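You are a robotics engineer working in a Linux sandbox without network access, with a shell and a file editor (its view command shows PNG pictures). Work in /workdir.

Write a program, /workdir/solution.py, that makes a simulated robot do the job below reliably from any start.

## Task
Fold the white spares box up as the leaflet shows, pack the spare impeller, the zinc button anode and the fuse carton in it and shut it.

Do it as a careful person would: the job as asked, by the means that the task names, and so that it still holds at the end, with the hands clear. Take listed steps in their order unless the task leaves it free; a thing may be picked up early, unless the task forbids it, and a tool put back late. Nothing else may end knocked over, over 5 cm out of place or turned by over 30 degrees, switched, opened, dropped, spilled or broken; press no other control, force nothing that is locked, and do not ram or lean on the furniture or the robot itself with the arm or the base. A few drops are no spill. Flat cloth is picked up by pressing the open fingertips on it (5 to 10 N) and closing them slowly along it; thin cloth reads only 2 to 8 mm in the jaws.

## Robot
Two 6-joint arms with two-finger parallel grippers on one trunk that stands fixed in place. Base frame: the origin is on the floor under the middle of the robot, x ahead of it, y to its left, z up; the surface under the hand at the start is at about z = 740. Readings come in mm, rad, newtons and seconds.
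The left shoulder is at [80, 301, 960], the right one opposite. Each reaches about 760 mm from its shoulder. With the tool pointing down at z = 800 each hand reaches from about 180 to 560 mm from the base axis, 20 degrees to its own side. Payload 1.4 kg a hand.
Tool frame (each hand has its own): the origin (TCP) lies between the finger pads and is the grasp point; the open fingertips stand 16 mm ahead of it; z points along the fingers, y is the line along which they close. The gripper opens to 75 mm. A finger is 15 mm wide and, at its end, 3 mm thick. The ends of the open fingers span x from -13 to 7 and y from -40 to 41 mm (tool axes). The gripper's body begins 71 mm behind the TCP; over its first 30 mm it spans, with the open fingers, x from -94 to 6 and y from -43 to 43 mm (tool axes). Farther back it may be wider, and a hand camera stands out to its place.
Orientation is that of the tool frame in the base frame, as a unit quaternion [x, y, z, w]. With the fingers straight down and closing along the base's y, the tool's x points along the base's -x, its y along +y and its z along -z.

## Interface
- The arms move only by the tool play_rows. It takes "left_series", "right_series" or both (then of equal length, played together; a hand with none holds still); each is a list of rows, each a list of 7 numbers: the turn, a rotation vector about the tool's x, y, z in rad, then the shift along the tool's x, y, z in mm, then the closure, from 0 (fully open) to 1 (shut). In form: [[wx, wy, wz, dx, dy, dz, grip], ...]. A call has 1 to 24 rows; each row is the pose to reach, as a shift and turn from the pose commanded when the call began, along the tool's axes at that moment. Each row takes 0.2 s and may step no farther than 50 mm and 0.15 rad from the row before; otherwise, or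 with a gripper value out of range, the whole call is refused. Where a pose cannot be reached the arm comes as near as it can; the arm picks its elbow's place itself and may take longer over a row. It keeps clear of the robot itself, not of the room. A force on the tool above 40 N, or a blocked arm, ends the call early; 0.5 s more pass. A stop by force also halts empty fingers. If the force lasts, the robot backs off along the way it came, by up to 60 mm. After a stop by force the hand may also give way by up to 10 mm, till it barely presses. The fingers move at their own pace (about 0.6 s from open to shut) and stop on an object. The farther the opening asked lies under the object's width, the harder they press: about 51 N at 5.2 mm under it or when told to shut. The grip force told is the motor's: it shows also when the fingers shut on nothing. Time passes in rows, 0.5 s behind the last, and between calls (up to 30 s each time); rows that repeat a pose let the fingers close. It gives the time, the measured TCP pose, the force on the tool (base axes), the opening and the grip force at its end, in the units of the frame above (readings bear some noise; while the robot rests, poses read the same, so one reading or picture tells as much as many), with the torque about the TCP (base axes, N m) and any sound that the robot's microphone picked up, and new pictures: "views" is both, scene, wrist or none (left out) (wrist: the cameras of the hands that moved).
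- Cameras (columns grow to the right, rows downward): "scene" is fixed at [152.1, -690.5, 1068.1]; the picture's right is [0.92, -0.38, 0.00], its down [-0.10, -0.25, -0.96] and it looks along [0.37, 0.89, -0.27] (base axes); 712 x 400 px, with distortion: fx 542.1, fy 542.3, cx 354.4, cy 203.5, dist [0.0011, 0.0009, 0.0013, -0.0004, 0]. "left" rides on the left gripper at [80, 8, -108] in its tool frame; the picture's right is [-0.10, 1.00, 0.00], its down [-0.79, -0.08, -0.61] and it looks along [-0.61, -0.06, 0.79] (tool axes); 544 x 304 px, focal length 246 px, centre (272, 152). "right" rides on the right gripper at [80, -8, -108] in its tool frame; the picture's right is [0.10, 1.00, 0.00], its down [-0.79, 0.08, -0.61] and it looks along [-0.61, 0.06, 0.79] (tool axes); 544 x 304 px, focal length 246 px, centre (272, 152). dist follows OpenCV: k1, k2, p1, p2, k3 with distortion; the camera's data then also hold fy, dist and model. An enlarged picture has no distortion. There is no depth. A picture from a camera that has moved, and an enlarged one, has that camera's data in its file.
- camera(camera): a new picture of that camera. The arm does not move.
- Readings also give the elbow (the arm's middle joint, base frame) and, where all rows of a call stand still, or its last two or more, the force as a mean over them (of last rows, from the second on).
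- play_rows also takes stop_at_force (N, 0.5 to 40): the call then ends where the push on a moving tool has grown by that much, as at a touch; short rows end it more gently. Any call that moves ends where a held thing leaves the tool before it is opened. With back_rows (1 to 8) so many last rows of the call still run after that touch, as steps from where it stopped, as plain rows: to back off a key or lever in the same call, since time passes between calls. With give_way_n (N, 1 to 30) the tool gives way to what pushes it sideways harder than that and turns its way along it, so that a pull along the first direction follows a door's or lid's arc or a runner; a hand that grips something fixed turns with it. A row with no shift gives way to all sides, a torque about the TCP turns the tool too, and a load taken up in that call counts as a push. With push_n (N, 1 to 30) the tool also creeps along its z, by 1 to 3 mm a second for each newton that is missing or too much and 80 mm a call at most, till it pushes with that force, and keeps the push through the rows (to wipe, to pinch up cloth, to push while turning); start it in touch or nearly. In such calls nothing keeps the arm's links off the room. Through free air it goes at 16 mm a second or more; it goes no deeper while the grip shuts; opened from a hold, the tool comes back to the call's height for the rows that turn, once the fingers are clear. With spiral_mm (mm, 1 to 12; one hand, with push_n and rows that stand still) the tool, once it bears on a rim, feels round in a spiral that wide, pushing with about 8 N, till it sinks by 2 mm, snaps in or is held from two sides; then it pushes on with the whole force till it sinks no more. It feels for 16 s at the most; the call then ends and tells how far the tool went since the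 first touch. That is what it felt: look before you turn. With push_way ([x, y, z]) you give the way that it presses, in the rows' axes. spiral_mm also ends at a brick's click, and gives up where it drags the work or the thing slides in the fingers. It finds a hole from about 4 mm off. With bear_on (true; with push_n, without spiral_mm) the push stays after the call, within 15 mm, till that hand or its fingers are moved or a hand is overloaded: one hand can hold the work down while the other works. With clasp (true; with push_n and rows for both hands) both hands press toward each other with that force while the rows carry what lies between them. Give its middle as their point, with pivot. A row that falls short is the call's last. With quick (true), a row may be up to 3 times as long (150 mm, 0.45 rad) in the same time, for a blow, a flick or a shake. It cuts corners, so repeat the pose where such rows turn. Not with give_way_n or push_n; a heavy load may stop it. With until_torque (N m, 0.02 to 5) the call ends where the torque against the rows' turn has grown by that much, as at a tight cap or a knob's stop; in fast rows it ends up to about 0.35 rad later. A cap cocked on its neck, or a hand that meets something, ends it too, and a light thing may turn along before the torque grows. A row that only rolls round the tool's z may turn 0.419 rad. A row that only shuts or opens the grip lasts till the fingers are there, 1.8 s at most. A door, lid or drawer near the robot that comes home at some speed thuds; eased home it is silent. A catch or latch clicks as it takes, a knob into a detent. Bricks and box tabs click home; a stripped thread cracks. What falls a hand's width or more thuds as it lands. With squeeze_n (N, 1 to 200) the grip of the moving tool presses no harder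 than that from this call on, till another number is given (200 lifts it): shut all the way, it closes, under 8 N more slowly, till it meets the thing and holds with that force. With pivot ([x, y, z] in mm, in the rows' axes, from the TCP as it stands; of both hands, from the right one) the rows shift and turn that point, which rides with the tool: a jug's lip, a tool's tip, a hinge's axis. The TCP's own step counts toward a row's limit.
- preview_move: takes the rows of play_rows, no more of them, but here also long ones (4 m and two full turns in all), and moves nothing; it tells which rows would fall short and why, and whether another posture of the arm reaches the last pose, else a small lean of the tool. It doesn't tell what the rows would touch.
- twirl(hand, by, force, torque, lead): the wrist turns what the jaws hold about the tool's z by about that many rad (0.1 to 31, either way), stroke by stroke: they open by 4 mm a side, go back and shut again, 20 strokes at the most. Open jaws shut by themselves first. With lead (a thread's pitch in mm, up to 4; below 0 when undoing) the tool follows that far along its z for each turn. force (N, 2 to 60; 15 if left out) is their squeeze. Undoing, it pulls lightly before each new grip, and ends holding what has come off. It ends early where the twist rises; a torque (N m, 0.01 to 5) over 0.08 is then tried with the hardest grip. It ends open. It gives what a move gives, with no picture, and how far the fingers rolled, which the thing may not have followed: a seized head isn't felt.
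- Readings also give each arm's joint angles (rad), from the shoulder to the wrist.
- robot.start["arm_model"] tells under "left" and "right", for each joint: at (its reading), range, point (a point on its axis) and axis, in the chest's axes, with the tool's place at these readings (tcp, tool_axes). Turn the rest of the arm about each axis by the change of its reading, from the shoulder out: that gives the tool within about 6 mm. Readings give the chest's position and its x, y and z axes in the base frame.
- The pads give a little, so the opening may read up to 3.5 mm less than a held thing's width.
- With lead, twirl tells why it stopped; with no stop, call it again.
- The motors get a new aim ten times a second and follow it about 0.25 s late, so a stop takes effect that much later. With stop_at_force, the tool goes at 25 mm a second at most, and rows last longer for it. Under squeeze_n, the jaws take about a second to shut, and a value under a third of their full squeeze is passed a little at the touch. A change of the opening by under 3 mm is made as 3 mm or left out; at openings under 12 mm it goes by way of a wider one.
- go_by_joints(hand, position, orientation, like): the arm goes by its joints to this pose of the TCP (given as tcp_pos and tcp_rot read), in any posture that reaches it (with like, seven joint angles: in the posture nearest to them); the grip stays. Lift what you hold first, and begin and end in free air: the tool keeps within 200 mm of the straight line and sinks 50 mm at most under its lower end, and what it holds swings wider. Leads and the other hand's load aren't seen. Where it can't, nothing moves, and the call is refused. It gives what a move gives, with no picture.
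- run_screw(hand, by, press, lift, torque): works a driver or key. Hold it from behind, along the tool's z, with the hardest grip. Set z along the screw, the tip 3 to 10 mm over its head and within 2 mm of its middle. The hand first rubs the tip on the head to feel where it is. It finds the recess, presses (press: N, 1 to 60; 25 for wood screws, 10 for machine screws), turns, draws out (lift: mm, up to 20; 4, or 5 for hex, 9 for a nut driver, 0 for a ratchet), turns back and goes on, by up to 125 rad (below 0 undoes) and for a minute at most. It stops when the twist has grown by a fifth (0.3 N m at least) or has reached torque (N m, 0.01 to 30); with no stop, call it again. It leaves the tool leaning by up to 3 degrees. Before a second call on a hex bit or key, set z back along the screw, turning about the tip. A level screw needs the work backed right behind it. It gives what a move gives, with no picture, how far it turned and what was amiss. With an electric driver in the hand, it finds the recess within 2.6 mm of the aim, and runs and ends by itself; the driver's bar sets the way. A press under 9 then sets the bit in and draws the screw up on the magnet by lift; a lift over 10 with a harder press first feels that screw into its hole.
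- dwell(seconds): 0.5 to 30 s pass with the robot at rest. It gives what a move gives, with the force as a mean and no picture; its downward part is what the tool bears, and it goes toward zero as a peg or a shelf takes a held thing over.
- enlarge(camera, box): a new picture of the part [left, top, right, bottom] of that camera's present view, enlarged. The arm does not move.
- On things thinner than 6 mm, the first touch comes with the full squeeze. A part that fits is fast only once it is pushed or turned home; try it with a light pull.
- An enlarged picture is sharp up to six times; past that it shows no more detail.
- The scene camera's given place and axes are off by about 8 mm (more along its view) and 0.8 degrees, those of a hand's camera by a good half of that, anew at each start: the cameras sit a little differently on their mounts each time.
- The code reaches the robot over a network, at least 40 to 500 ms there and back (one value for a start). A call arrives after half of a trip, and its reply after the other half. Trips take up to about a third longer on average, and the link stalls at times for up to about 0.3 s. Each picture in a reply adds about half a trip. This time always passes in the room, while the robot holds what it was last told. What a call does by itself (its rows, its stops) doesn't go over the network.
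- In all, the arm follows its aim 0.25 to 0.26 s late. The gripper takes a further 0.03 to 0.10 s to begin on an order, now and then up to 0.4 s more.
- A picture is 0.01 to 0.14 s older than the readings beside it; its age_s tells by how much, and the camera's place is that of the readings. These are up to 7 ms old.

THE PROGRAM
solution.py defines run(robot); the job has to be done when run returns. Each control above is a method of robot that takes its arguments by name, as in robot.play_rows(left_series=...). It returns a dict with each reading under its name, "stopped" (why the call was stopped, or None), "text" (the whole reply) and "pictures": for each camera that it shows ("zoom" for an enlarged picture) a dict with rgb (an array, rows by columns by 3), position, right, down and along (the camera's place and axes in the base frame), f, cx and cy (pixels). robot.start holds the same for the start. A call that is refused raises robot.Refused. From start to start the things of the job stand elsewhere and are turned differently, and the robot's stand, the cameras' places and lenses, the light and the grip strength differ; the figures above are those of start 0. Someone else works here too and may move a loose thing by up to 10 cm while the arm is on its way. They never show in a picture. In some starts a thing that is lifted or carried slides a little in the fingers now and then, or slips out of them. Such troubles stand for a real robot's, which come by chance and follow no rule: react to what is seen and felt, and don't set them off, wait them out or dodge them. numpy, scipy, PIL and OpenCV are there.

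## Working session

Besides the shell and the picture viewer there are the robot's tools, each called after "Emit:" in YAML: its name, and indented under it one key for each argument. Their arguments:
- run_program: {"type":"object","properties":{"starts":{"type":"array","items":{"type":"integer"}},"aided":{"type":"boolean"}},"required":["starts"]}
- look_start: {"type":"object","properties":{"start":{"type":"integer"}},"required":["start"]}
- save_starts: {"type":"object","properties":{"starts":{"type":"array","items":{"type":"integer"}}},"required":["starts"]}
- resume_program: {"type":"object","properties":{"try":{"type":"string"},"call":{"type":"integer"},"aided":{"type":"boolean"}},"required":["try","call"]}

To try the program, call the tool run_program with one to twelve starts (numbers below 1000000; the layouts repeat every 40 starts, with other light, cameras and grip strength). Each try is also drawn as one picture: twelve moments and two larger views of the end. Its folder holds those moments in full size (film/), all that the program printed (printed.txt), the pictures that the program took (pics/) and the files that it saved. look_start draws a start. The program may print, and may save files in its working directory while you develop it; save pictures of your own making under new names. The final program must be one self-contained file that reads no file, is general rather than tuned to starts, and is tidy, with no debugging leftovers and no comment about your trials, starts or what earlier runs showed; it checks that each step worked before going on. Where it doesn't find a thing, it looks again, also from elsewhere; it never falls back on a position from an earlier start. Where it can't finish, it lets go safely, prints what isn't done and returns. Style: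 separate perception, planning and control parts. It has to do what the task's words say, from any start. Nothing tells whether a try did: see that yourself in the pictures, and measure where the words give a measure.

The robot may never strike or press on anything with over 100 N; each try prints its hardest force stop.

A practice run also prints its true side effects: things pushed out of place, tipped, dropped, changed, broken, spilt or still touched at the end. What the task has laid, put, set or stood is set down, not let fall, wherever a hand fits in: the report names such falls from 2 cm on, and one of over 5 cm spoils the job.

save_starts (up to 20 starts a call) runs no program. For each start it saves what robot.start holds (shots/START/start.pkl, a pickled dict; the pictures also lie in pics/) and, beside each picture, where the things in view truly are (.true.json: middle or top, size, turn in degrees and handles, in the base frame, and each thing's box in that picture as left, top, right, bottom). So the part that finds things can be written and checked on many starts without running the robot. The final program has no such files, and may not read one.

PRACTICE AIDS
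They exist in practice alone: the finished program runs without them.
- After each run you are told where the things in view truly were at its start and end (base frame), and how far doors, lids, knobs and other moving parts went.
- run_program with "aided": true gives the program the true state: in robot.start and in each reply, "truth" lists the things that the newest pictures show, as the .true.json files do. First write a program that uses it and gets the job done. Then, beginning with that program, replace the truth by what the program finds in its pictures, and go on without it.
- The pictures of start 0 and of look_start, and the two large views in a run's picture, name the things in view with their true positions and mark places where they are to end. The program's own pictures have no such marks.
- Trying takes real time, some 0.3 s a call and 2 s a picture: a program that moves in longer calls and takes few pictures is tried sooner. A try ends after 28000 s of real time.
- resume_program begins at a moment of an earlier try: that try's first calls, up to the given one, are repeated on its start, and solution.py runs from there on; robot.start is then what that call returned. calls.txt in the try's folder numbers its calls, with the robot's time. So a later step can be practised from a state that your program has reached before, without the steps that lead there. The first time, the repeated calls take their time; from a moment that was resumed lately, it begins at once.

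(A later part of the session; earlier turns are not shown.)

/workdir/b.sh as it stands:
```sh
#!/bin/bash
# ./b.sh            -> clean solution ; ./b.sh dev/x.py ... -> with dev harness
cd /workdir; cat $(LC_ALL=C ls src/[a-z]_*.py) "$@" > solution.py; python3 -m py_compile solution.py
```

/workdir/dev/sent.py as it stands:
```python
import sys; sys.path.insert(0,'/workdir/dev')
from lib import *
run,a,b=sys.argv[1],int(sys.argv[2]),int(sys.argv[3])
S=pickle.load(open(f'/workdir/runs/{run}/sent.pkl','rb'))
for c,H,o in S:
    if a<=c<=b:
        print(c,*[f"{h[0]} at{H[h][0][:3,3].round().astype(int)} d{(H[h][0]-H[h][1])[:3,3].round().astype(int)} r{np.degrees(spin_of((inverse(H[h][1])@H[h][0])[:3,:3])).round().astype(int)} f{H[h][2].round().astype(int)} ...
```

```bash
cd /workdir && python3 dev/sent.py 103_start409 160 170 | cut -c1-230; cat src/f_control.py
```

```text
160 r at[ 279 -111  783] d[-1  1 -3] r[-1  0  0] f[ 0 -1 -1] F[-1  2  0] w2.5
161 r at[ 345 -103  781] d[ 0 -1 -4] r[ 0  0 -2] f[ 6  1 -5] F[-10  -3   2] w2.8
162 r at[ 312 -127  779] d[6 2 0] r[-1  1 -1] f[3 0 1] F[ 2  0 -7] w2.5
163 r at[ 341 -127  771] d[ 9 -2 -5] r[-3  0 -2] f[4 1 1] F[-6 -1  1] w2.5
165 r at[ 319 -129  776] d[ 8  1 -3] r[1 0 1] f[ 1  2 -3] F[-2  0  0] w25.5
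166 l at[386  42 757] d[-1  0 -3] r[0 1 0] f[  0   1 -16] F[ 1 -1 18] w0.0
167 r at[ 313 -143  822] d[ 2 -1  0] r[0 0 0] f[0 0 1] F[-1  0 -1] w25.5
168 r at[312 -96 841] d[ 2 -1 -2] r[0 0 0] f[ 0  1 -2] F[-1 -1  0] w75.0


# =============================================================================
# Control
# =============================================================================

DRAG = np.radians([0.2, 0.45, 0.35, 0.3, 0.3, 0.3])  # how far friction leaves each joint behind
FIRM = 30.0  # N, as the motors read it


class Arms:
    """Moves the hands to true poses, and keeps track of what the motors were told."""

    def __init__(self, robot):
        self.robot, self.reply = robot, robot.start
        self.model = {h: ArmModel(h, robot.start) for h in HANDS}
        self.told = {h: self.joints(h) for h in HANDS}
        self.wanted = {h: self.joints(h) for h in HANDS}
        self.push = {h: NO_PUSH for h in HANDS}
        self.grip = {h: closure(self.width(h)) for h in HANDS}
        self.trim = {h: np.zeros(6) for h in HANDS}
        self.lead = {h: np.zeros(6) for h in HANDS}
        self.scene_pose, self.clicks, self.adrift, self.carried = None, 0, set(), None

    def joints(self, hand):
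        return joints_read(hand, self.reply)

    def width(self, hand):
        return self.reply[hand + "_grip_width"]

    def at(self, hand):
        """The true pose of the tool."""
        return self.model[hand].tool(self.joints(hand))

    def goal(self, hand):
        """The true pose that the tool is to have."""
        return self.model[hand].tool(self.wanted[hand])

    def hands(self):
        return {hand: (self.at(hand), self.width(hand)) for hand in HANDS}

    def orders(self, hand, rows):
        """Rows of [joints, push, closure, motor angles, lead], allowing for the joints' give and friction."""
        lead, before = self.lead[hand], self.wanted[hand]
        out = [(before, self.push[hand], self.grip[hand], self.told[hand], lead)]
        for q, push, grip in rows:
            lead, before = np.clip(lead + 4 * (q - before), -DRAG, DRAG), q
            give = tip_jacobian(hand, q).T @ push / STIFFNESS if push.any() else 0.0
            out.append((q, push, grip, np.clip(q + self.trim[hand] + lead + give, JOINT_LOW + 0.004, JOINT_HIGH - 0.004), lead))
        return out

    def in_steps(self, series):
        """The orders for the hands, with rows put in wherever a step would be too long."""
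        length = max(map(len, series.values()))
        orders = {h: self.orders(h, rows + rows[-1:] * (length - len(rows))) for h, rows in series.items()}
        out = {h: [] for h in orders}
        for i in range(length):
            for count in range(1, 200):
                parts = {h: [[a + (b - a) * k / count for a, b in zip(*rows[i:i + 2])] for k in range(count + 1)]
                         for h, rows in orders.items()}
                poses = [[forward(h, row[3]) for row in part] for h, part in parts.items()]
                if all(d < 40 and a < 7 for way in poses for d, a in map(gap, way, way[1:])):
                    break
            for hand, part in parts.items():
                out[hand] += [(*row[:2], orders[hand][i + 1][2], *row[3:]) for row in part[1:]]
        return out

    def send(self, orders, options):
        """Play the rows of one call; returns how many of them were played."""
        arguments = {}
        for hand, rows in orders.items():
            back = inverse(forward(hand, self.told[hand]))
            steps = [(back @ forward(hand, row[3]), row[2]) for row in rows]
            arguments[hand + "_series"] = [[*map(float, spin_of(D[:3, :3])), *map(float, D[:3, 3]), float(grip)] for D, grip in steps]
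        self.reply = self.robot.play_rows(**arguments, **options)
        text = self.reply["text"]
        self.clicks += sum(line.count("click") for line in text.split("\n") if line.startswith("heard"))
        short = {hand: (float(far), np.degrees(float(angle))) for hand, far, angle in
                 re.findall(r"(\w+) hand out of reach.*?short by ([\d.]+) mm and ([\d.]+) rad", text)}
        done = min([len(rows), *map(int, re.findall(r"(?:stopped in |\()row (\d+)", text))])
        for hand, rows in orders.items():
            told = ([self.told[hand]] + [row[3] for row in rows])[max(done - 1, 0)]
            self.wanted[hand], self.push[hand], self.grip[hand], self.told[hand], self.lead[hand] = rows[max(done - 1, 0)]
            if hand in short:
                step = np.array(gap(forward(hand, told), forward(hand, self.told[hand])))
                missing = min(1.0, np.dot(short[hand], (1, 4)) / (step @ (1, 4) + 1e-6)) * (self.told[hand] - told)
                self.told[hand], self.wanted[hand] = self.told[hand] - missing, self.wanted[hand] - missing
                self.adrift.add(hand)
        if any(far > 8 or angle > 4 for far, angle in short.values()) and not self.reply["stopped"]:
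            raise Hitch(f"the {' and '.join(short)} arm cannot get there")
        return done

    def take_up(self, hand):
        """Go on from where the hand has truly got to."""
        self.told[hand] = self.wanted[hand] = self.joints(hand)
        self.push[hand], self.lead[hand] = NO_PUSH, np.zeros(6)
        self.adrift.add(hand)

    def anchor(self, hand):
        """Name the pose of a hand in free air afresh, after the robot has changed it by itself."""
        T = forward(hand, self.told[hand])
        try:
            self.reply = self.robot.go_by_joints(hand=hand, position=T[:3, 3].tolist(), like=list(self.reply[hand + "_joint angles"]),
                                                 orientation=Rotation.from_matrix(T[:3, :3]).as_quat().tolist())
            self.adrift.discard(hand)
        except self.robot.Refused:
            pass

    def play(self, series, **options):
        """Play {hand: [(joints, push, closure)]}."""
        orders = self.in_steps(series)
        length = len(next(iter(orders.values())))
        size = -(-length // -(-length // 24))
        done = self.send({h: rows[:size] for h, rows in orders.items()}, options)
        if self.reply["stopped"]:
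            self.after_stop(self.reply["stopped"], series)
            done = min(done, length - 1)
        if done < length:
            self.play({h: [row[:3] for row in rows[done:]] for h, rows in orders.items()}, **options)

    def after_stop(self, reason, moving):
        """A stop slackens both arms. If it was harmless, let the hand that holds the work press again, if need be less."""
        holders = {h: (self.wanted[h], self.push[h] * (0.85 if f"({h} hand)" in reason else 1), self.grip[h])
                   for h in HANDS if h not in moving and self.push[h].any()}
        for hand in HANDS:
            self.take_up(hand)
        let_card_go = "left the tool" in reason and not self.carried
        if not let_card_go and not any(f"({h} hand)" in reason and -push[2] > 11 for h, (_, push, _) in holders.items()):
            raise Hitch(reason)
        for hand, hold in holders.items():
            self.press_again(hand, *hold)

    def press_again(self, hand, q, push, grip):
        try:
            self.play({hand: [(q, s * push, grip) for s in (0, 0.3, 0.6, 0.85, 1, 1)]})
        except Hitch:
            if np.linalg.norm(push) < 14:
                raise
            self.press_again(hand, q, 0.85 * push, grip)

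    def line(self, hand, aims, step):
        """Rows along straight lines through the aims (plain poses mean no push)."""
        here, push, grip, rows = self.goal(hand), self.push[hand], self.grip[hand], []
        for aim in map(as_aim, aims):
            grip = grip if aim.grip is None else aim.grip
            distance, angle = gap(here, aim.T)
            change = np.linalg.norm(aim.push - push)
            count = int(max(1, np.ceil(distance / step + change / 3), np.ceil(angle / min(6.0, 2 + step / 2) + change / 3)))
            for s in np.arange(1, count + 1) / count:
                rows.append((self.model[hand].joints_for(blend(here, aim.T, s))[0], push + s * (aim.push - push), grip))
            here, push = aim.T, aim.push
        return rows

    def move(self, ways, step=30.0, **options):
        self.play({h: self.line(h, w, step) for h, w in ways.items()}, **options)

    def swing(self, hand, route, grip, still=3):
        """Go through a list of joint angles, straight in the joints, and come to rest."""
        self.play({hand: [(q, NO_PUSH, grip) for q in route + route[-1:] * still]})
        if hand in self.adrift:
            self.anchor(hand)

    def ease(self, hand):
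        """Lessen a lasting push, if it reads near the force at which the robot stops."""
        over = np.linalg.norm(self.reply[hand + "_wrist_force"]) - FIRM
        if over > 1 and self.push[hand].any():
            self.play({hand: [(self.wanted[hand], self.push[hand] * max(0.5, 1 - over / FIRM), self.grip[hand])] * 2})

    def wait(self, seconds):
        self.reply = self.robot.dwell(seconds=seconds)

    def settle(self, *hands, within=1.0, tries=3):
        """Trim the orders until the tools in free air truly are where they should be; a straight arm does not answer to that."""
        for _ in range(tries):
            off = [h for h in hands if gap(self.at(h), self.goal(h))[0] > within and not stretched(self.wanted[h])]
            if not off:
                return
            for hand in off:
                self.trim[hand] = np.clip(self.trim[hand] + 0.9 * (self.wanted[hand] - self.joints(hand)), -0.03, 0.03)
            self.play({h: [(self.wanted[h], self.push[h], self.grip[h])] * 2 for h in off})

    def catch_up(self, hands, along):
        """Push harder along these axes while the work holds the hands back."""
        for _ in range(4):
            lags = {hand: (self.goal(hand) - self.at(hand))[:3, 3] * along for hand in hands}
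            if max(map(np.linalg.norm, lags.values())) < 2.5:
                return
            self.move({hand: [Aim(self.goal(hand), self.push[hand] + np.clip(0.2 * lag, -2, 2))] * 3 for hand, lag in lags.items()})

    def picture(self, camera):
        """A new picture, with the robot itself masked."""
        picture = Picture(self.robot.camera(camera=camera)["pictures"][camera], camera)
        if camera != "scene":
            picture.joints = solve_arm(camera, picture.pose @ inverse(self.model[camera].mount))[0]
        self.situate(picture)
        picture.hidden = picture.covered(robot_hulls(self.hands(), camera), 4)
        return picture

    def situate(self, picture):
        """Give a picture the true pose of its camera, as well as that is known now."""
        if picture.camera == "scene":
            picture.pose = picture.pose if self.scene_pose is None else self.scene_pose
        else:
            model = self.model[picture.camera]
            picture.pose = model.tool(picture.joints) @ model.camera_mount()
```

```bash
cd /workdir && ./b.sh && python3 -m py_compile solution.py && wc solution.py && awk 'length>150{print FILENAME": "FNR": "length}' solution.py; head -40 solution.py; grep -n "open(\|pickle\|truth" solution.py | head; cp solution.py /tmp/clean_104.py; rm -rf /tmp/src_104; cp -r src /tmp/src_104
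```

```text
  2873  17644 144103 solution.py
"""Fold the white spares box, pack the three spares in it and shut it."""
import collections
import copy
import functools
import itertools
import re

import cv2
import numpy as np
from scipy.optimize import least_squares
from scipy.spatial.distance import cdist
from scipy.spatial.transform import Rotation

# =============================================================================
# Geometry (mm and degrees; a pose is a 4 x 4 matrix)
# =============================================================================

HANDS = ("left", "right")
SIDE = {"left": 1, "right": -1}
TABLE = 740.0
X, Y, Z = np.eye(3)


class Trouble(Exception):
    """A step did not work and cannot be put right."""


class Hitch(Exception):
    """A try at a step went wrong; the step may be tried again."""


def opposite(hand):
    return HANDS[1 - HANDS.index(hand)]


def unit(v):
    v = np.asarray(v, float)
    return v / np.linalg.norm(v)
```

Emit:
run_program:
  starts: [1001,1002,1003,1004,1005,1006,1008,1010,1011,1012,1013,1014]
  aided: false

```text
start 1001: the program ran to its end; ended at 1553 s after 533 calls; force stops 0; side effects: none; picture: runs/104_start1001/film.png
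truly, at the start (base frame, mm): white spares box middle [437.0, 131.0, 741.0], turned 159.0 degrees; spare impeller middle [671.0, 283.0, 751.0], turned 45.0 degrees; white spares box inside top [436.0, 129.0, 743.0], turned 159.0 degrees; zinc button anode middle [447.0, 436.0, 750.0], turned 92.0 degrees; fuse carton middle [308.0, -288.0, 750.0], turned -90.0 degrees; white spares box right lid wing middle [260.0, -21.0, 741.0], turned to 0.0 degrees (shut 90.0, open 0.0); white spares box lid middle [366.0, -57.0, 741.0], turned to 0.0 degrees (shut 90.0, open 0.0); white spares box right back ear middle [286.0, 78.0, 741.0], turned to 0.0 degrees (shut 90.0, open 0.0); white spares box lid flap middle [333.0, -145.0, 741.0], turned to 0.0 degrees (shut 90.0, open 0.0); white spares box back wall middle [401.0, 34.0, 741.0], turned to -0.0 degrees (shut 90.0, open 0.0); white spares box right front ear middle [358.0, 270.0, 741.0], turned to -0.0 degrees (shut 90.0, open 0.0); white spares box right side middle [322.0, 174.0, 741.0], turned to 0.0 degrees (shut 90.0, open 0.0); white spares box left lid wing middle [470.0, -100.0, 741.0], turned to 0.0 degrees (shut 90.0, open 0.0); white spares box left back ear middle [516.0, -8.0, 741.0], turned to 0.0 degrees (shut 90.0, open 0.0); white spares box front wall middle [473.0, 228.0, 741.0], turned to -0.0 degrees (shut 90.0, open 0.0); white spares box wall top middle [484.0, 256.0, 741.0], turned to -0.0 degrees (shut 90.0, open 0.0)
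truly, at the end (base frame, mm): white spares box wall top middle [395.0, 195.0, 795.0], turned to 88.4 degrees (shut 90.0, open 0.0); white spares box front wall middle [395.0, 198.0, 768.0], turned to 89.5 degrees (shut 90.0, open 0.0); white spares box inner wall middle [396.0, 191.0, 769.0], turned to 90.9 degrees (shut 90.0, open 0.0); white spares box lid flap middle [396.0, 187.0, 771.0], turned to 89.5 degrees (shut 90.0, open 0.0)
truly, parts that move: white spares box right lid wing turns from 90 (shut) to 0 (open) degrees: 0 at the start, 0 to 149.9 on the way, 89.2 at the end; white spares box lid turns from 90 (shut) to 0 (open) degrees: 0 at the start, -0.3 to 90.7 on the way, 90.7 at the end; white spares box right back ear turns from 90 (shut) to 0 (open) degrees: 0 at the start, -28.5 to 145.1 on the way, 89.6 at the end; white spares box lid flap turns from 90 (shut) to 0 (open) degrees: 0 at the start, -14.6 to 123.2 on the way, 89.5 at the end; white spares box back wall turns from 90 (shut) to 0 (open) degrees: -0 at the start, -0.4 to 90.5 on the way, 90 at the end; white spares box right front ear turns from 90 (shut) to 0 (open) degrees: -0 at the start, -29.8 to 145.5 on the way, 89.6 at the end; white spares box right side turns from 90 (shut) to 0 (open) degrees: 0 at the start, 0 to 147 on the way, 89.3 at the end; white spares box left lid wing turns from 90 (shut) to 0 (open) degrees: 0 at the start, 0 to 150.3 on the way, 89.3 at the end

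start 1002: the program ran to its end; ended at 1664 s after 532 calls; force stops 0; side effects: none; picture: runs/104_start1002/film.png
truly, at the start (base frame, mm): white spares box middle [411.0, 135.0, 741.0], turned -180.0 degrees; spare impeller middle [514.0, 459.0, 751.0], turned -167.0 degrees; white spares box inside top [411.0, 133.0, 743.0], turned -180.0 degrees; zinc button anode middle [379.0, 529.0, 750.0], turned 3.0 degrees; fuse carton middle [383.0, -322.0, 750.0], turned 122.0 degrees; white spares box right back ear middle [289.0, 32.0, 741.0], turned to 0.0 degrees (shut 90.0, open 0.0); white spares box right lid wing middle [300.0, -70.0, 741.0], turned to 0.0 degrees (shut 90.0, open 0.0); white spares box right side middle [288.0, 134.0, 741.0], turned to 0.0 degrees (shut 90.0, open 0.0); white spares box back wall middle [412.0, 32.0, 741.0], turned to -0.0 degrees (shut 90.0, open 0.0); white spares box lid middle [413.0, -66.0, 741.0], turned to 0.0 degrees (shut 90.0, open 0.0); white spares box lid flap middle [413.0, -160.0, 741.0], turned to 0.0 degrees (shut 90.0, open 0.0); white spares box right front ear middle [288.0, 237.0, 741.0], turned to -0.0 degrees (shut 90.0, open 0.0); white spares box left lid wing middle [525.0, -69.0, 741.0], turned to 0.0 degrees (shut 90.0, open 0.0); white spares box left back ear middle [535.0, 33.0, 741.0], turned to 0.0 degrees (shut 90.0, open 0.0); white spares box front wall middle [411.0, 238.0, 741.0], turned to -0.0 degrees (shut 90.0, open 0.0); white spares box left side middle [534.0, 136.0, 741.0], turned to 0.0 degrees (shut 90.0, open 0.0)
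truly, at the end (base frame, mm): white spares box middle [402.0, 102.0, 741.0], turned -175.0 degrees; white spares box wall top middle [395.0, 175.0, 795.0], turned to 87.5 degrees (shut 90.0, open 0.0); white spares box front wall middle [394.0, 178.0, 768.0], turned to 89.5 degrees (shut 90.0, open 0.0); white spares box lid flap middle [396.0, 167.0, 776.0], turned to 88.3 degrees (shut 90.0, open 0.0); white spares box inner wall middle [395.0, 171.0, 769.0], turned to 91.7 degrees (shut 90.0, open 0.0)
truly, parts that move: white spares box right back ear turns from 90 (shut) to 0 (open) degrees: 0 at the start, -27.9 to 146.5 on the way, 89.4 at the end; white spares box right lid wing turns from 90 (shut) to 0 (open) degrees: 0 at the start, 0 to 151.8 on the way, 90.5 at the end; white spares box right side turns from 90 (shut) to 0 (open) degrees: 0 at the start, 0 to 146.4 on the way, 89.3 at the end; white spares box back wall turns from 90 (shut) to 0 (open) degrees: -0 at the start, -0.8 to 90.5 on the way, 87.5 at the end; white spares box lid turns from 90 (shut) to 0 (open) degrees: 0 at the start, -2.9 to 91.2 on the way, 91.2 at the end; white spares box lid flap turns from 90 (shut) to 0 (open) degrees: 0 at the start, -15.9 to 122.4 on the way, 88.3 at the end; white spares box right front ear turns from 90 (shut) to 0 (open) degrees: -0 at the start, -27.9 to 145.5 on the way, 89.6 at the end; white spares box left lid wing turns from 90 (shut) to 0 (open) degrees: 0 at the start, 0 to 150.2 on the way, 89.6 at the end

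start 1003: the program ran to its end; ended at 1577 s after 522 calls; force stops 0; side effects: none; picture: runs/104_start1003/film.png
truly, at the start (base frame, mm): white spares box middle [453.0, 16.0, 741.0], turned 28.0 degrees; spare impeller middle [489.0, 472.0, 751.0], turned -115.0 degrees; white spares box inside top [452.0, 18.0, 743.0], turned 28.0 degrees; zinc button anode middle [648.0, 288.0, 750.0], turned 3.0 degrees; fuse carton middle [576.0, -324.0, 750.0], turned -6.0 degrees; white spares box left side middle [344.0, -41.0, 741.0], turned to 0.0 degrees (shut 90.0, open 0.0); white spares box left back ear middle [296.0, 50.0, 741.0], turned to 0.0 degrees (shut 90.0, open 0.0); white spares box left lid wing middle [258.0, 145.0, 741.0], turned to 0.0 degrees (shut 90.0, open 0.0); white spares box left front ear middle [392.0, -132.0, 741.0], turned to -0.0 degrees (shut 90.0, open 0.0); white spares box lid middle [359.0, 194.0, 741.0], turned to 0.0 degrees (shut 90.0, open 0.0); white spares box lid flap middle [316.0, 277.0, 741.0], turned to 0.0 degrees (shut 90.0, open 0.0); white spares box back wall middle [405.0, 108.0, 741.0], turned to -0.0 degrees (shut 90.0, open 0.0); white spares box right lid wing middle [457.0, 250.0, 741.0], turned to 0.0 degrees (shut 90.0, open 0.0); white spares box front wall middle [501.0, -75.0, 741.0], turned to -0.0 degrees (shut 90.0, open 0.0); white spares box wall top middle [515.0, -102.0, 741.0], turned to -0.0 degrees (shut 90.0, open 0.0); white spares box right back ear middle [514.0, 164.0, 741.0], turned to 0.0 degrees (shut 90.0, open 0.0)
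truly, at the end (base frame, mm): white spares box wall top middle [391.0, -191.0, 795.0], turned to 89.2 degrees (shut 90.0, open 0.0); white spares box front wall middle [390.0, -194.0, 768.0], turned to 89.5 degrees (shut 90.0, open 0.0); white spares box inner wall middle [391.0, -187.0, 769.0], turned to 90.0 degrees (shut 90.0, open 0.0); white spares box lid flap middle [391.0, -183.0, 774.0], turned to 87.8 degrees (shut 90.0, open 0.0)
truly, parts that move: white spares box left side turns from 90 (shut) to 0 (open) degrees: 0 at the start, 0 to 147.3 on the way, 89.4 at the end; white spares box left back ear turns from 90 (shut) to 0 (open) degrees: 0 at the start, -29.8 to 145.5 on the way, 89.5 at the end; white spares box left lid wing turns from 90 (shut) to 0 (open) degrees: 0 at the start, 0 to 150.2 on the way, 89.3 at the end; white spares box left front ear turns from 90 (shut) to 0 (open) degrees: -0 at the start, -31.2 to 146.3 on the way, 89.6 at the end; white spares box lid turns from 90 (shut) to 0 (open) degrees: 0 at the start, -0.3 to 91.9 on the way, 91.9 at the end; white spares box lid flap turns from 90 (shut) to 0 (open) degrees: 0 at the start, -14.1 to 122.6 on the way, 87.8 at the end; white spares box back wall turns from 90 (shut) to 0 (open) degrees: -0 at the start, -0.9 to 90.5 on the way, 87.6 at the end; white spares box right lid wing turns from 90 (shut) to 0 (open) degrees: 0 at the start, 0 to 148 on the way, 88.2 at the end

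start 1004: the program ran to its end; ended at 1616 s after 541 calls; force stops 0; side effects: none; picture: runs/104_start1004/film.png
truly, at the start (base frame, mm): white spares box middle [430.0, 92.0, 741.0], turned 176.0 degrees; spare impeller middle [457.0, 414.0, 751.0], turned -48.0 degrees; white spares box inside top [430.0, 90.0, 743.0], turned 176.0 degrees; zinc button anode middle [607.0, 432.0, 750.0], turned -51.0 degrees; fuse carton middle [347.0, -310.0, 750.0], turned 28.0 degrees; white spares box right lid wing middle [304.0, -105.0, 741.0], turned to 0.0 degrees (shut 90.0, open 0.0); white spares box right back ear middle [300.0, -2.0, 741.0], turned to 0.0 degrees (shut 90.0, open 0.0); white spares box right front ear middle [314.0, 202.0, 741.0], turned to -0.0 degrees (shut 90.0, open 0.0); white spares box inner wall middle [441.0, 254.0, 741.0], turned to -0.0 degrees (shut 90.0, open 0.0); white spares box wall top middle [439.0, 225.0, 741.0], turned to -0.0 degrees (shut 90.0, open 0.0); white spares box front wall middle [437.0, 195.0, 741.0], turned to -0.0 degrees (shut 90.0, open 0.0); white spares box lid middle [416.0, -109.0, 741.0], turned to 0.0 degrees (shut 90.0, open 0.0); white spares box back wall middle [423.0, -11.0, 741.0], turned to -0.0 degrees (shut 90.0, open 0.0); white spares box right side middle [307.0, 100.0, 741.0], turned to 0.0 degrees (shut 90.0, open 0.0); white spares box lid flap middle [410.0, -202.0, 741.0], turned to 0.0 degrees (shut 90.0, open 0.0); white spares box left front ear middle [560.0, 186.0, 741.0], turned to -0.0 degrees (shut 90.0, open 0.0)
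truly, at the end (base frame, mm): white spares box middle [440.0, 99.0, 741.0], turned -180.0 degrees
truly, parts that move: white spares box right lid wing turns from 90 (shut) to 0 (open) degrees: 0 at the start, 0 to 149.3 on the way, 89 at the end; white spares box right back ear turns from 90 (shut) to 0 (open) degrees: 0 at the start, -28.9 to 146.8 on the way, 89.5 at the end; white spares box right front ear turns from 90 (shut) to 0 (open) degrees: -0 at the start, -30.2 to 146.5 on the way, 89.6 at the end; white spares box inner wall turns from 90 (shut) to 0 (open) degrees: -0 at the start, -0 to 109.7 on the way, 90.6 at the end; white spares box wall top turns from 90 (shut) to 0 (open) degrees: -0 at the start, -0 to 98.1 on the way, 88.6 at the end; white spares box front wall turns from 90 (shut) to 0 (open) degrees: -0 at the start, -0.1 to 90.5 on the way, 89.5 at the end; white spares box lid turns from 90 (shut) to 0 (open) degrees: 0 at the start, -2.1 to 92.6 on the way, 92.6 at the end; white spares box back wall turns from 90 (shut) to 0 (open) degrees: -0 at the start, -0.8 to 90.5 on the way, 87.6 at the end

start 1005: the program ran to its end; ended at 1494 s after 527 calls; force stops 0; side effects: none; picture: runs/104_start1005/film.png
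truly, at the start (base frame, mm): white spares box middle [418.0, 140.0, 741.0], turned 166.0 degrees; spare impeller middle [384.0, 403.0, 751.0], turned -117.0 degrees; white spares box inside top [417.0, 139.0, 743.0], turned 166.0 degrees; zinc button anode middle [517.0, 379.0, 750.0], turned 95.0 degrees; fuse carton middle [569.0, -293.0, 750.0], turned 22.0 degrees; white spares box right lid wing middle [260.0, -32.0, 741.0], turned to 0.0 degrees (shut 90.0, open 0.0); white spares box lid middle [370.0, -55.0, 741.0], turned to 0.0 degrees (shut 90.0, open 0.0); white spares box right back ear middle [274.0, 70.0, 741.0], turned to 0.0 degrees (shut 90.0, open 0.0); white spares box lid flap middle [347.0, -146.0, 741.0], turned to 0.0 degrees (shut 90.0, open 0.0); white spares box back wall middle [393.0, 40.0, 741.0], turned to -0.0 degrees (shut 90.0, open 0.0); white spares box right front ear middle [323.0, 269.0, 741.0], turned to -0.0 degrees (shut 90.0, open 0.0); white spares box right side middle [298.0, 170.0, 741.0], turned to 0.0 degrees (shut 90.0, open 0.0); white spares box left lid wing middle [478.0, -85.0, 741.0], turned to 0.0 degrees (shut 90.0, open 0.0); white spares box front wall middle [442.0, 241.0, 741.0], turned to -0.0 degrees (shut 90.0, open 0.0); white spares box wall top middle [450.0, 270.0, 741.0], turned to -0.0 degrees (shut 90.0, open 0.0); white spares box inner wall middle [457.0, 298.0, 741.0], turned to -0.0 degrees (shut 90.0, open 0.0)
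truly, at the end (base frame, mm): white spares box middle [428.0, 105.0, 741.0], turned -173.0 degrees; white spares box wall top middle [419.0, 178.0, 795.0], turned to 88.9 degrees (shut 90.0, open 0.0)
truly, parts that move: white spares box right lid wing turns from 90 (shut) to 0 (open) degrees: 0 at the start, 0 to 148.3 on the way, 88.4 at the end; white spares box lid turns from 90 (shut) to 0 (open) degrees: 0 at the start, -0.3 to 91.9 on the way, 91.9 at the end; white spares box right back ear turns from 90 (shut) to 0 (open) degrees: 0 at the start, -28.5 to 145.5 on the way, 89.4 at the end; white spares box lid flap turns from 90 (shut) to 0 (open) degrees: 0 at the start, -17.1 to 122.1 on the way, 87.8 at the end; white spares box back wall turns from 90 (shut) to 0 (open) degrees: -0 at the start, -0.9 to 90.5 on the way, 87.6 at the end; white spares box right front ear turns from 90 (shut) to 0 (open) degrees: -0 at the start, -29.9 to 144.7 on the way, 89.6 at the end; white spares box right side turns from 90 (shut) to 0 (open) degrees: 0 at the start, 0 to 147 on the way, 89.4 at the end; white spares box left lid wing turns from 90 (shut) to 0 (open) degrees: 0 at the start, -0.6 to 149.7 on the way, 89.2 at the end

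start 1006: the program ran to its end; ended at 1692 s after 579 calls; force stops 0; side effects: none; picture: runs/104_start1006/film.png
truly, at the start (base frame, mm): white spares box middle [348.0, 54.0, 741.0], turned 141.0 degrees; spare impeller middle [265.0, 420.0, 751.0], turned 99.0 degrees; white spares box inside top [347.0, 53.0, 743.0], turned 141.0 degrees; zinc button anode middle [521.0, 269.0, 750.0], turned 124.0 degrees; fuse carton middle [259.0, -348.0, 750.0], turned 143.0 degrees; white spares box back wall middle [283.0, -26.0, 741.0], turned to -0.0 degrees (shut 90.0, open 0.0); white spares box right front ear middle [317.0, 211.0, 741.0], turned to -0.0 degrees (shut 90.0, open 0.0); white spares box lid middle [221.0, -102.0, 741.0], turned to 0.0 degrees (shut 90.0, open 0.0); white spares box right back ear middle [188.0, 52.0, 741.0], turned to 0.0 degrees (shut 90.0, open 0.0); white spares box right side middle [252.0, 132.0, 741.0], turned to 0.0 degrees (shut 90.0, open 0.0); white spares box left back ear middle [379.0, -103.0, 741.0], turned to 0.0 degrees (shut 90.0, open 0.0); white spares box wall top middle [431.0, 158.0, 741.0], turned to -0.0 degrees (shut 90.0, open 0.0); white spares box front wall middle [413.0, 134.0, 741.0], turned to -0.0 degrees (shut 90.0, open 0.0); white spares box left lid wing middle [306.0, -175.0, 741.0], turned to 0.0 degrees (shut 90.0, open 0.0); white spares box inner wall middle [450.0, 181.0, 741.0], turned to -0.0 degrees (shut 90.0, open 0.0); white spares box lid flap middle [162.0, -175.0, 741.0], turned to 0.0 degrees (shut 90.0, open 0.0)
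truly, at the end (base frame, mm): white spares box middle [402.0, 101.0, 741.0], turned -174.0 degrees; white spares box wall top middle [395.0, 174.0, 795.0], turned to 88.8 degrees (shut 90.0, open 0.0); white spares box front wall middle [394.0, 178.0, 768.0], turned to 89.5 degrees (shut 90.0, open 0.0)
truly, parts that move: white spares box back wall turns from 90 (shut) to 0 (open) degrees: -0 at the start, -0.8 to 90.5 on the way, 87.5 at the end; white spares box right front ear turns from 90 (shut) to 0 (open) degrees: -0 at the start, -30.6 to 146.1 on the way, 89.6 at the end; white spares box lid turns from 90 (shut) to 0 (open) degrees: 0 at the start, -0.3 to 91 on the way, 91 at the end; white spares box right back ear turns from 90 (shut) to 0 (open) degrees: 0 at the start, -29.3 to 146.8 on the way, 89.4 at the end; white spares box right side turns from 90 (shut) to 0 (open) degrees: 0 at the start, 0 to 147.2 on the way, 89.3 at the end; white spares box left back ear turns from 90 (shut) to 0 (open) degrees: 0 at the start, -20.8 to 145.5 on the way, 89.4 at the end; white spares box wall top turns from 90 (shut) to 0 (open) degrees: -0 at the start, -0 to 98.2 on the way, 88.8 at the end; white spares box front wall turns from 90 (shut) to 0 (open) degrees: -0 at the start, -0.1 to 90.5 on the way, 89.5 at the end

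start 1008: the program ran to its end; ended at 1584 s after 553 calls; force stops 0; side effects: none; picture: runs/104_start1008/film.png
truly, at the start (base frame, mm): white spares box middle [462.0, -68.0, 741.0], turned 49.0 degrees; spare impeller middle [495.0, 400.0, 751.0], turned 98.0 degrees; white spares box inside top [460.0, -67.0, 743.0], turned 49.0 degrees; zinc button anode middle [499.0, 273.0, 750.0], turned -99.0 degrees; fuse carton middle [568.0, -474.0, 750.0], turned 176.0 degrees; white spares box left side middle [381.0, -161.0, 741.0], turned to 0.0 degrees (shut 90.0, open 0.0); white spares box right lid wing middle [380.0, 151.0, 741.0], turned to 0.0 degrees (shut 90.0, open 0.0); white spares box left back ear middle [304.0, -94.0, 741.0], turned to 0.0 degrees (shut 90.0, open 0.0); white spares box left front ear middle [459.0, -228.0, 741.0], turned to -0.0 degrees (shut 90.0, open 0.0); white spares box lid flap middle [239.0, 125.0, 741.0], turned to 0.0 degrees (shut 90.0, open 0.0); white spares box lid middle [309.0, 64.0, 741.0], turned to -0.0 degrees (shut 90.0, open 0.0); white spares box right back ear middle [465.0, 92.0, 741.0], turned to 0.0 degrees (shut 90.0, open 0.0); white spares box back wall middle [383.0, -1.0, 741.0], turned to 0.0 degrees (shut 90.0, open 0.0); white spares box front wall middle [540.0, -136.0, 741.0], turned to -0.0 degrees (shut 90.0, open 0.0); white spares box left lid wing middle [233.0, -19.0, 741.0], turned to 0.0 degrees (shut 90.0, open 0.0); white spares box wall top middle [562.0, -155.0, 741.0], turned to -0.0 degrees (shut 90.0, open 0.0)
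truly, at the end (base frame, mm): white spares box middle [400.0, -103.0, 741.0], turned -13.0 degrees; white spares box wall top middle [384.0, -175.0, 795.0], turned to 88.2 degrees (shut 90.0, open 0.0)
truly, parts that move: white spares box left side turns from 90 (shut) to 0 (open) degrees: 0 at the start, 0 to 146.3 on the way, 89.3 at the end; white spares box right lid wing turns from 90 (shut) to 0 (open) degrees: 0 at the start, 0 to 150.1 on the way, 89.3 at the end; white spares box left back ear turns from 90 (shut) to 0 (open) degrees: 0 at the start, -27.9 to 145.9 on the way, 89.4 at the end; white spares box left front ear turns from 90 (shut) to 0 (open) degrees: -0 at the start, -27.9 to 146.2 on the way, 89.6 at the end; white spares box lid flap turns from 90 (shut) to 0 (open) degrees: 0 at the start, -15.6 to 122.7 on the way, 88.4 at the end; white spares box lid turns from 90 (shut) to 0 (open) degrees: -0 at the start, -0.3 to 91.1 on the way, 91.1 at the end; white spares box right back ear turns from 90 (shut) to 0 (open) degrees: 0 at the start, -20.9 to 145.8 on the way, 89.4 at the end; white spares box back wall turns from 90 (shut) to 0 (open) degrees: 0 at the start, -0.9 to 90.5 on the way, 87.5 at the end

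start 1010: the program ran to its end; ended at 1738 s after 550 calls; force stops 0; side effects: none; picture: runs/104_start1010/film.png
truly, at the start (base frame, mm): white spares box middle [376.0, -18.0, 741.0], turned 158.0 degrees; spare impeller middle [306.0, 328.0, 751.0], turned -43.0 degrees; white spares box inside top [375.0, -20.0, 743.0], turned 158.0 degrees; zinc button anode middle [419.0, 272.0, 750.0], turned 75.0 degrees; fuse carton middle [377.0, -424.0, 750.0], turned 145.0 degrees; white spares box right front ear middle [300.0, 123.0, 741.0], turned to -0.0 degrees (shut 90.0, open 0.0); white spares box inner wall middle [436.0, 133.0, 741.0], turned to -0.0 degrees (shut 90.0, open 0.0); white spares box wall top middle [425.0, 105.0, 741.0], turned to -0.0 degrees (shut 90.0, open 0.0); white spares box front wall middle [414.0, 78.0, 741.0], turned to -0.0 degrees (shut 90.0, open 0.0); white spares box right side middle [261.0, 28.0, 741.0], turned to 0.0 degrees (shut 90.0, open 0.0); white spares box right back ear middle [223.0, -67.0, 741.0], turned to 0.0 degrees (shut 90.0, open 0.0); white spares box right lid wing middle [195.0, -166.0, 741.0], turned to 0.0 degrees (shut 90.0, open 0.0); white spares box back wall middle [337.0, -114.0, 741.0], turned to -0.0 degrees (shut 90.0, open 0.0); white spares box lid middle [300.0, -205.0, 741.0], turned to -0.0 degrees (shut 90.0, open 0.0); white spares box left front ear middle [528.0, 31.0, 741.0], turned to -0.0 degrees (shut 90.0, open 0.0); white spares box lid flap middle [265.0, -291.0, 741.0], turned to 0.0 degrees (shut 90.0, open 0.0)
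truly, at the end (base frame, mm): white spares box wall top middle [404.0, 192.0, 795.0], turned to 88.2 degrees (shut 90.0, open 0.0); white spares box front wall middle [404.0, 195.0, 768.0], turned to 89.5 degrees (shut 90.0, open 0.0); white spares box inner wall middle [404.0, 188.0, 769.0], turned to 91.1 degrees (shut 90.0, open 0.0); white spares box lid flap middle [405.0, 184.0, 774.0], turned to 87.8 degrees (shut 90.0, open 0.0)
truly, parts that move: white spares box right front ear turns from 90 (shut) to 0 (open) degrees: -0 at the start, -25.5 to 145 on the way, 89.6 at the end; white spares box inner wall turns from 90 (shut) to 0 (open) degrees: -0 at the start, -0 to 104.1 on the way, 91.1 at the end; white spares box wall top turns from 90 (shut) to 0 (open) degrees: -0 at the start, -0 to 98.2 on the way, 88.2 at the end; white spares box front wall turns from 90 (shut) to 0 (open) degrees: -0 at the start, -0.1 to 90.5 on the way, 89.5 at the end; white spares box right side turns from 90 (shut) to 0 (open) degrees: 0 at the start, 0 to 144.9 on the way, 89.4 at the end; white spares box right back ear turns from 90 (shut) to 0 (open) degrees: 0 at the start, -24.2 to 146.5 on the way, 89.5 at the end; white spares box right lid wing turns from 90 (shut) to 0 (open) degrees: 0 at the start, 0 to 149.2 on the way, 89 at the end; white spares box back wall turns from 90 (shut) to 0 (open) degrees: -0 at the start, -1.1 to 90.5 on the way, 87.6 at the end

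start 1011: the program ran to its end; ended at 1576 s after 529 calls; force stops 0; side effects: none; picture: runs/104_start1011/film.png
truly, at the start (base frame, mm): white spares box middle [363.0, 138.0, 741.0], turned 170.0 degrees; spare impeller middle [519.0, 429.0, 751.0], turned -82.0 degrees; white spares box inside top [363.0, 137.0, 743.0], turned 170.0 degrees; zinc button anode middle [410.0, 358.0, 750.0], turned -162.0 degrees; fuse carton middle [384.0, -401.0, 750.0], turned -66.0 degrees; white spares box inner wall middle [391.0, 298.0, 741.0], turned to -0.0 degrees (shut 90.0, open 0.0); white spares box wall top middle [386.0, 269.0, 741.0], turned to -0.0 degrees (shut 90.0, open 0.0); white spares box right lid wing middle [217.0, -44.0, 741.0], turned to 0.0 degrees (shut 90.0, open 0.0); white spares box right back ear middle [224.0, 59.0, 741.0], turned to 0.0 degrees (shut 90.0, open 0.0); white spares box front wall middle [381.0, 240.0, 741.0], turned to -0.0 degrees (shut 90.0, open 0.0); white spares box back wall middle [345.0, 36.0, 741.0], turned to -0.0 degrees (shut 90.0, open 0.0); white spares box lid middle [328.0, -60.0, 741.0], turned to 0.0 degrees (shut 90.0, open 0.0); white spares box right front ear middle [260.0, 261.0, 741.0], turned to -0.0 degrees (shut 90.0, open 0.0); white spares box left front ear middle [502.0, 218.0, 741.0], turned to -0.0 degrees (shut 90.0, open 0.0); white spares box right side middle [242.0, 160.0, 741.0], turned to 0.0 degrees (shut 90.0, open 0.0); white spares box lid flap middle [312.0, -152.0, 741.0], turned to 0.0 degrees (shut 90.0, open 0.0)
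truly, at the end (base frame, mm): white spares box middle [384.0, 105.0, 741.0], turned -167.0 degrees; white spares box wall top middle [368.0, 177.0, 795.0], turned to 88.1 degrees (shut 90.0, open 0.0); white spares box front wall middle [367.0, 180.0, 768.0], turned to 89.5 degrees (shut 90.0, open 0.0); white spares box lid flap middle [369.0, 168.0, 776.0], turned to 88.6 degrees (shut 90.0, open 0.0); white spares box inner wall middle [368.0, 173.0, 769.0], turned to 91.1 degrees (shut 90.0, open 0.0)
truly, parts that move: white spares box inner wall turns from 90 (shut) to 0 (open) degrees: -0 at the start, -0 to 110 on the way, 91.1 at the end; white spares box wall top turns from 90 (shut) to 0 (open) degrees: -0 at the start, -0 to 98.2 on the way, 88.1 at the end; white spares box right lid wing turns from 90 (shut) to 0 (open) degrees: 0 at the start, 0 to 149.1 on the way, 88.9 at the end; white spares box right back ear turns from 90 (shut) to 0 (open) degrees: 0 at the start, -27.9 to 145.4 on the way, 89.4 at the end; white spares box front wall turns from 90 (shut) to 0 (open) degrees: -0 at the start, -0.1 to 90.5 on the way, 89.5 at the end; white spares box back wall turns from 90 (shut) to 0 (open) degrees: -0 at the start, -0.7 to 90.5 on the way, 87.5 at the end; white spares box lid turns from 90 (shut) to 0 (open) degrees: 0 at the start, -0.4 to 90.9 on the way, 90.9 at the end; white spares box right front ear turns from 90 (shut) to 0 (open) degrees: -0 at the start, -28.9 to 145.7 on the way, 89.6 at the end

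start 1012: the program ran to its end; ended at 1725 s after 629 calls; force stops 0; side effects: spares anode was dropped, not set down; zinc button anode was let fall 9 cm into its place; picture: runs/104_start1012/film.png
truly, at the start (base frame, mm): white spares box middle [394.0, 52.0, 741.0], turned 178.0 degrees; spare impeller middle [368.0, 318.0, 751.0], turned 151.0 degrees; white spares box inside top [394.0, 50.0, 743.0], turned 178.0 degrees; zinc button anode middle [454.0, 359.0, 750.0], turned 8.0 degrees; fuse carton middle [525.0, -412.0, 750.0], turned 80.0 degrees; white spares box right front ear middle [276.0, 159.0, 741.0], turned to -0.0 degrees (shut 90.0, open 0.0); white spares box inner wall middle [401.0, 214.0, 741.0], turned to -0.0 degrees (shut 90.0, open 0.0); white spares box wall top middle [400.0, 185.0, 741.0], turned to -0.0 degrees (shut 90.0, open 0.0); white spares box front wall middle [398.0, 155.0, 741.0], turned to -0.0 degrees (shut 90.0, open 0.0); white spares box right back ear middle [267.0, -46.0, 741.0], turned to 0.0 degrees (shut 90.0, open 0.0); white spares box right lid wing middle [274.0, -148.0, 741.0], turned to 0.0 degrees (shut 90.0, open 0.0); white spares box right side middle [271.0, 57.0, 741.0], turned to 0.0 degrees (shut 90.0, open 0.0); white spares box back wall middle [390.0, -51.0, 741.0], turned to -0.0 degrees (shut 90.0, open 0.0); white spares box lid middle [386.0, -149.0, 741.0], turned to 0.0 degrees (shut 90.0, open 0.0); white spares box left front ear middle [521.0, 149.0, 741.0], turned to -0.0 degrees (shut 90.0, open 0.0); white spares box lid flap middle [382.0, -243.0, 741.0], turned to 0.0 degrees (shut 90.0, open 0.0)
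truly, at the end (base frame, mm): white spares box middle [432.0, 109.0, 741.0], turned 179.0 degrees; spare impeller middle [391.0, 138.0, 754.0], turned 62.0 degrees; white spares box inside top [432.0, 107.0, 743.0], turned 179.0 degrees; zinc button anode middle [454.0, 212.0, 750.0], turned -4.0 degrees; fuse carton middle [525.0, -412.0, 750.0], turned 80.0 degrees; white spares box lid flap middle [427.0, -133.0, 860.0], turned to 72.8 degrees (shut 90.0, open 0.0)
truly, parts that move: white spares box right front ear turns from 90 (shut) to 0 (open) degrees: -0 at the start, -28.9 to 145.3 on the way, 89.6 at the end; white spares box inner wall turns from 90 (shut) to 0 (open) degrees: -0 at the start, -0 to 108.5 on the way, 90.3 at the end; white spares box wall top turns from 90 (shut) to 0 (open) degrees: -0 at the start, -0 to 98 on the way, 88.9 at the end; white spares box front wall turns from 90 (shut) to 0 (open) degrees: -0 at the start, -0.1 to 90.5 on the way, 89.5 at the end; white spares box right back ear turns from 90 (shut) to 0 (open) degrees: 0 at the start, -27.9 to 145.2 on the way, 86.3 at the end; white spares box right lid wing turns from 90 (shut) to 0 (open) degrees: 0 at the start, 0 to 150.1 on the way, 89.5 at the end; white spares box right side turns from 90 (shut) to 0 (open) degrees: 0 at the start, 0 to 146.8 on the way, 89.2 at the end; white spares box back wall turns from 90 (shut) to 0 (open) degrees: -0 at the start, -0.5 to 39.2 on the way, 28 at the end
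A try failed, as stopped in row 5 (left hand): the held thing left the tool; the commanded pose is now the measured one
A try failed, as stopped in row 7 (left hand): the held thing left the tool; the commanded pose is now the measured one
A try failed, as the anode does not show clearly
A try failed, as the anode does not show clearly
A try failed, as the anode does not show clearly
A try failed, as the anode does not show clearly
A try failed, as the anode does not show clearly
Stopped, as all tries have failed. Not done: pack the anode; pack the carton; shut the box

start 1013: the program ran to its end; ended at 1810 s after 592 calls; force stops 0; side effects: none; picture: runs/104_start1013/film.png
truly, at the start (base frame, mm): white spares box middle [478.0, 161.0, 741.0], turned -152.0 degrees; spare impeller middle [532.0, 413.0, 751.0], turned 109.0 degrees; white spares box inside top [479.0, 160.0, 743.0], turned -152.0 degrees; zinc button anode middle [629.0, 386.0, 750.0], turned 0.0 degrees; fuse carton middle [466.0, -264.0, 750.0], turned 130.0 degrees; white spares box right back ear middle [417.0, 13.0, 741.0], turned to 0.0 degrees (shut 90.0, open 0.0); white spares box right side middle [369.0, 104.0, 741.0], turned to 0.0 degrees (shut 90.0, open 0.0); white spares box right lid wing middle [474.0, -72.0, 741.0], turned to 0.0 degrees (shut 90.0, open 0.0); white spares box right front ear middle [321.0, 195.0, 741.0], turned to -0.0 degrees (shut 90.0, open 0.0); white spares box back wall middle [526.0, 70.0, 741.0], turned to -0.0 degrees (shut 90.0, open 0.0); white spares box lid middle [571.0, -17.0, 741.0], turned to 0.0 degrees (shut 90.0, open 0.0); white spares box front wall middle [430.0, 253.0, 741.0], turned to -0.0 degrees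 (shut 90.0, open 0.0); white spares box inner wall middle [402.0, 305.0, 741.0], turned to -0.0 degrees (shut 90.0, open 0.0); white spares box lid flap middle [615.0, -100.0, 741.0], turned to 0.0 degrees (shut 90.0, open 0.0); white spares box wall top middle [416.0, 279.0, 741.0], turned to -0.0 degrees (shut 90.0, open 0.0)
truly, at the end (base frame, mm): white spares box middle [435.0, 103.0, 741.0], turned 180.0 degrees; white spares box right front ear middle [368.0, 177.0, 768.0], turned to 89.6 degrees (shut 90.0, open 0.0)
truly, parts that move: white spares box right back ear turns from 90 (shut) to 0 (open) degrees: 0 at the start, -27.9 to 145.7 on the way, 89.5 at the end; white spares box right side turns from 90 (shut) to 0 (open) degrees: 0 at the start, -2 to 146.3 on the way, 89.4 at the end; white spares box right lid wing turns from 90 (shut) to 0 (open) degrees: 0 at the start, 0 to 149.3 on the way, 89 at the end; white spares box right front ear turns from 90 (shut) to 0 (open) degrees: -0 at the start, -28 to 146.2 on the way, 89.6 at the end; white spares box back wall turns from 90 (shut) to 0 (open) degrees: -0 at the start, -0.7 to 90.5 on the way, 87.6 at the end; white spares box lid turns from 90 (shut) to 0 (open) degrees: 0 at the start, -0.3 to 92.2 on the way, 92.2 at the end; white spares box front wall turns from 90 (shut) to 0 (open) degrees: -0 at the start, -0.1 to 90.5 on the way, 89.5 at the end; white spares box inner wall turns from 90 (shut) to 0 (open) degrees: -0 at the start, -0.1 to 110.7 on the way, 92.1 at the end
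A try failed, as stopped in row 21 (right hand): the arm was blocked (hand on something outside); the commanded pose is now the measured one
A try failed, as the right jaws read 0.0 mm where they should hold card

start 1014: the program ran to its end; ended at 1757 s after 629 calls; force stops 0; side effects: none; picture: runs/104_start1014/film.png
truly, at the start (base frame, mm): white spares box middle [296.0, 214.0, 741.0], turned 172.0 degrees; spare impeller middle [250.0, 466.0, 751.0], turned -64.0 degrees; white spares box inside top [296.0, 213.0, 743.0], turned 172.0 degrees; zinc button anode middle [430.0, 540.0, 750.0], turned 163.0 degrees; fuse carton middle [349.0, -258.0, 750.0], turned -70.0 degrees; white spares box lid middle [267.0, 15.0, 741.0], turned to 0.0 degrees (shut 90.0, open 0.0); white spares box wall top middle [316.0, 346.0, 741.0], turned to -0.0 degrees (shut 90.0, open 0.0); white spares box inner wall middle [320.0, 375.0, 741.0], turned to -0.0 degrees (shut 90.0, open 0.0); white spares box front wall middle [311.0, 317.0, 741.0], turned to -0.0 degrees (shut 90.0, open 0.0); white spares box lid flap middle [253.0, -77.0, 741.0], turned to 0.0 degrees (shut 90.0, open 0.0); white spares box right front ear middle [190.0, 334.0, 741.0], turned to -0.0 degrees (shut 90.0, open 0.0); white spares box left lid wing middle [378.0, -4.0, 741.0], turned to 0.0 degrees (shut 90.0, open 0.0); white spares box back wall middle [281.0, 112.0, 741.0], turned to -0.0 degrees (shut 90.0, open 0.0); white spares box right lid wing middle [156.0, 28.0, 741.0], turned to 0.0 degrees (shut 90.0, open 0.0); white spares box left back ear middle [403.0, 95.0, 741.0], turned to 0.0 degrees (shut 90.0, open 0.0); white spares box right side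 middle [175.0, 232.0, 741.0], turned to 0.0 degrees (shut 90.0, open 0.0)
truly, at the end (base frame, mm): white spares box middle [384.0, 139.0, 741.0], turned -168.0 degrees; white spares box wall top middle [369.0, 211.0, 795.0], turned to 87.6 degrees (shut 90.0, open 0.0); white spares box front wall middle [368.0, 215.0, 768.0], turned to 89.5 degrees (shut 90.0, open 0.0); white spares box inner wall middle [369.0, 208.0, 769.0], turned to 91.6 degrees (shut 90.0, open 0.0); white spares box lid flap middle [370.0, 203.0, 773.0], turned to 87.5 degrees (shut 90.0, open 0.0)
truly, parts that move: white spares box lid turns from 90 (shut) to 0 (open) degrees: 0 at the start, -0.3 to 92.2 on the way, 92.2 at the end; white spares box wall top turns from 90 (shut) to 0 (open) degrees: -0 at the start, -0 to 97.9 on the way, 87.6 at the end; white spares box inner wall turns from 90 (shut) to 0 (open) degrees: -0 at the start, -0 to 111.7 on the way, 91.6 at the end; white spares box front wall turns from 90 (shut) to 0 (open) degrees: -0 at the start, -0.1 to 90.4 on the way, 89.5 at the end; white spares box lid flap turns from 90 (shut) to 0 (open) degrees: 0 at the start, -15.4 to 121.4 on the way, 87.5 at the end; white spares box right front ear turns from 90 (shut) to 0 (open) degrees: -0 at the start, -31.1 to 90 on the way, 89.6 at the end; white spares box left lid wing turns from 90 (shut) to 0 (open) degrees: 0 at the start, 0 to 150.6 on the way, 89.5 at the end; white spares box back wall turns from 90 (shut) to 0 (open) degrees: -0 at the start, -0.6 to 90.5 on the way, 87.6 at the end
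```

```bash
cd /workdir; d=runs/104_start1012; grep -n "left the tool" $d/calls.txt | cut -c1-160; ls $d/pics | grep png | tail -70 | tr '\n' ' '; head -3 $d/calls.txt | cut -c1-200
```

```text
457_right.png 460_right.png 465_right.png 468_left.png 475_left.png 486_left.png 491_left.png 493_left.png 498_left.png 511_left.png 513_left.png 515_left.png 520_left.png 522_left.png 527_left.png 530_left.png 533_left.png 535_left.png 538_left.png 540_left.png 544_left.png 546_left.png 549_left.png 551_left.png 556_left.png 558_left.png 563_left.png 566_left.png 569_left.png 571_left.png 574_left.png 576_left.png 579_left.png 581_left.png 584_left.png 586_left.png 589_left.png 591_left.png 596_left.png 598_left.png 603_left.png 606_left.png 611_left.png 613_left.png 618_left.png 620_left.png 623_left.png 625_left.png 627_left.png 629_left.png 632_left.png 634_left.png 639_left.png 641_left.png 645_left.png 648_left.png 651_left.png 653_left.png 656_left.png 658_left.png 663_left.png 665_left.png 670_left.png 672_left.png 677_left.png 679_left.png 683_left.png 685_left.png 687_left.png 689_left.png 1 2.9 s play_rows
2 6.8 s play_rows
3 7.0 s camera
```

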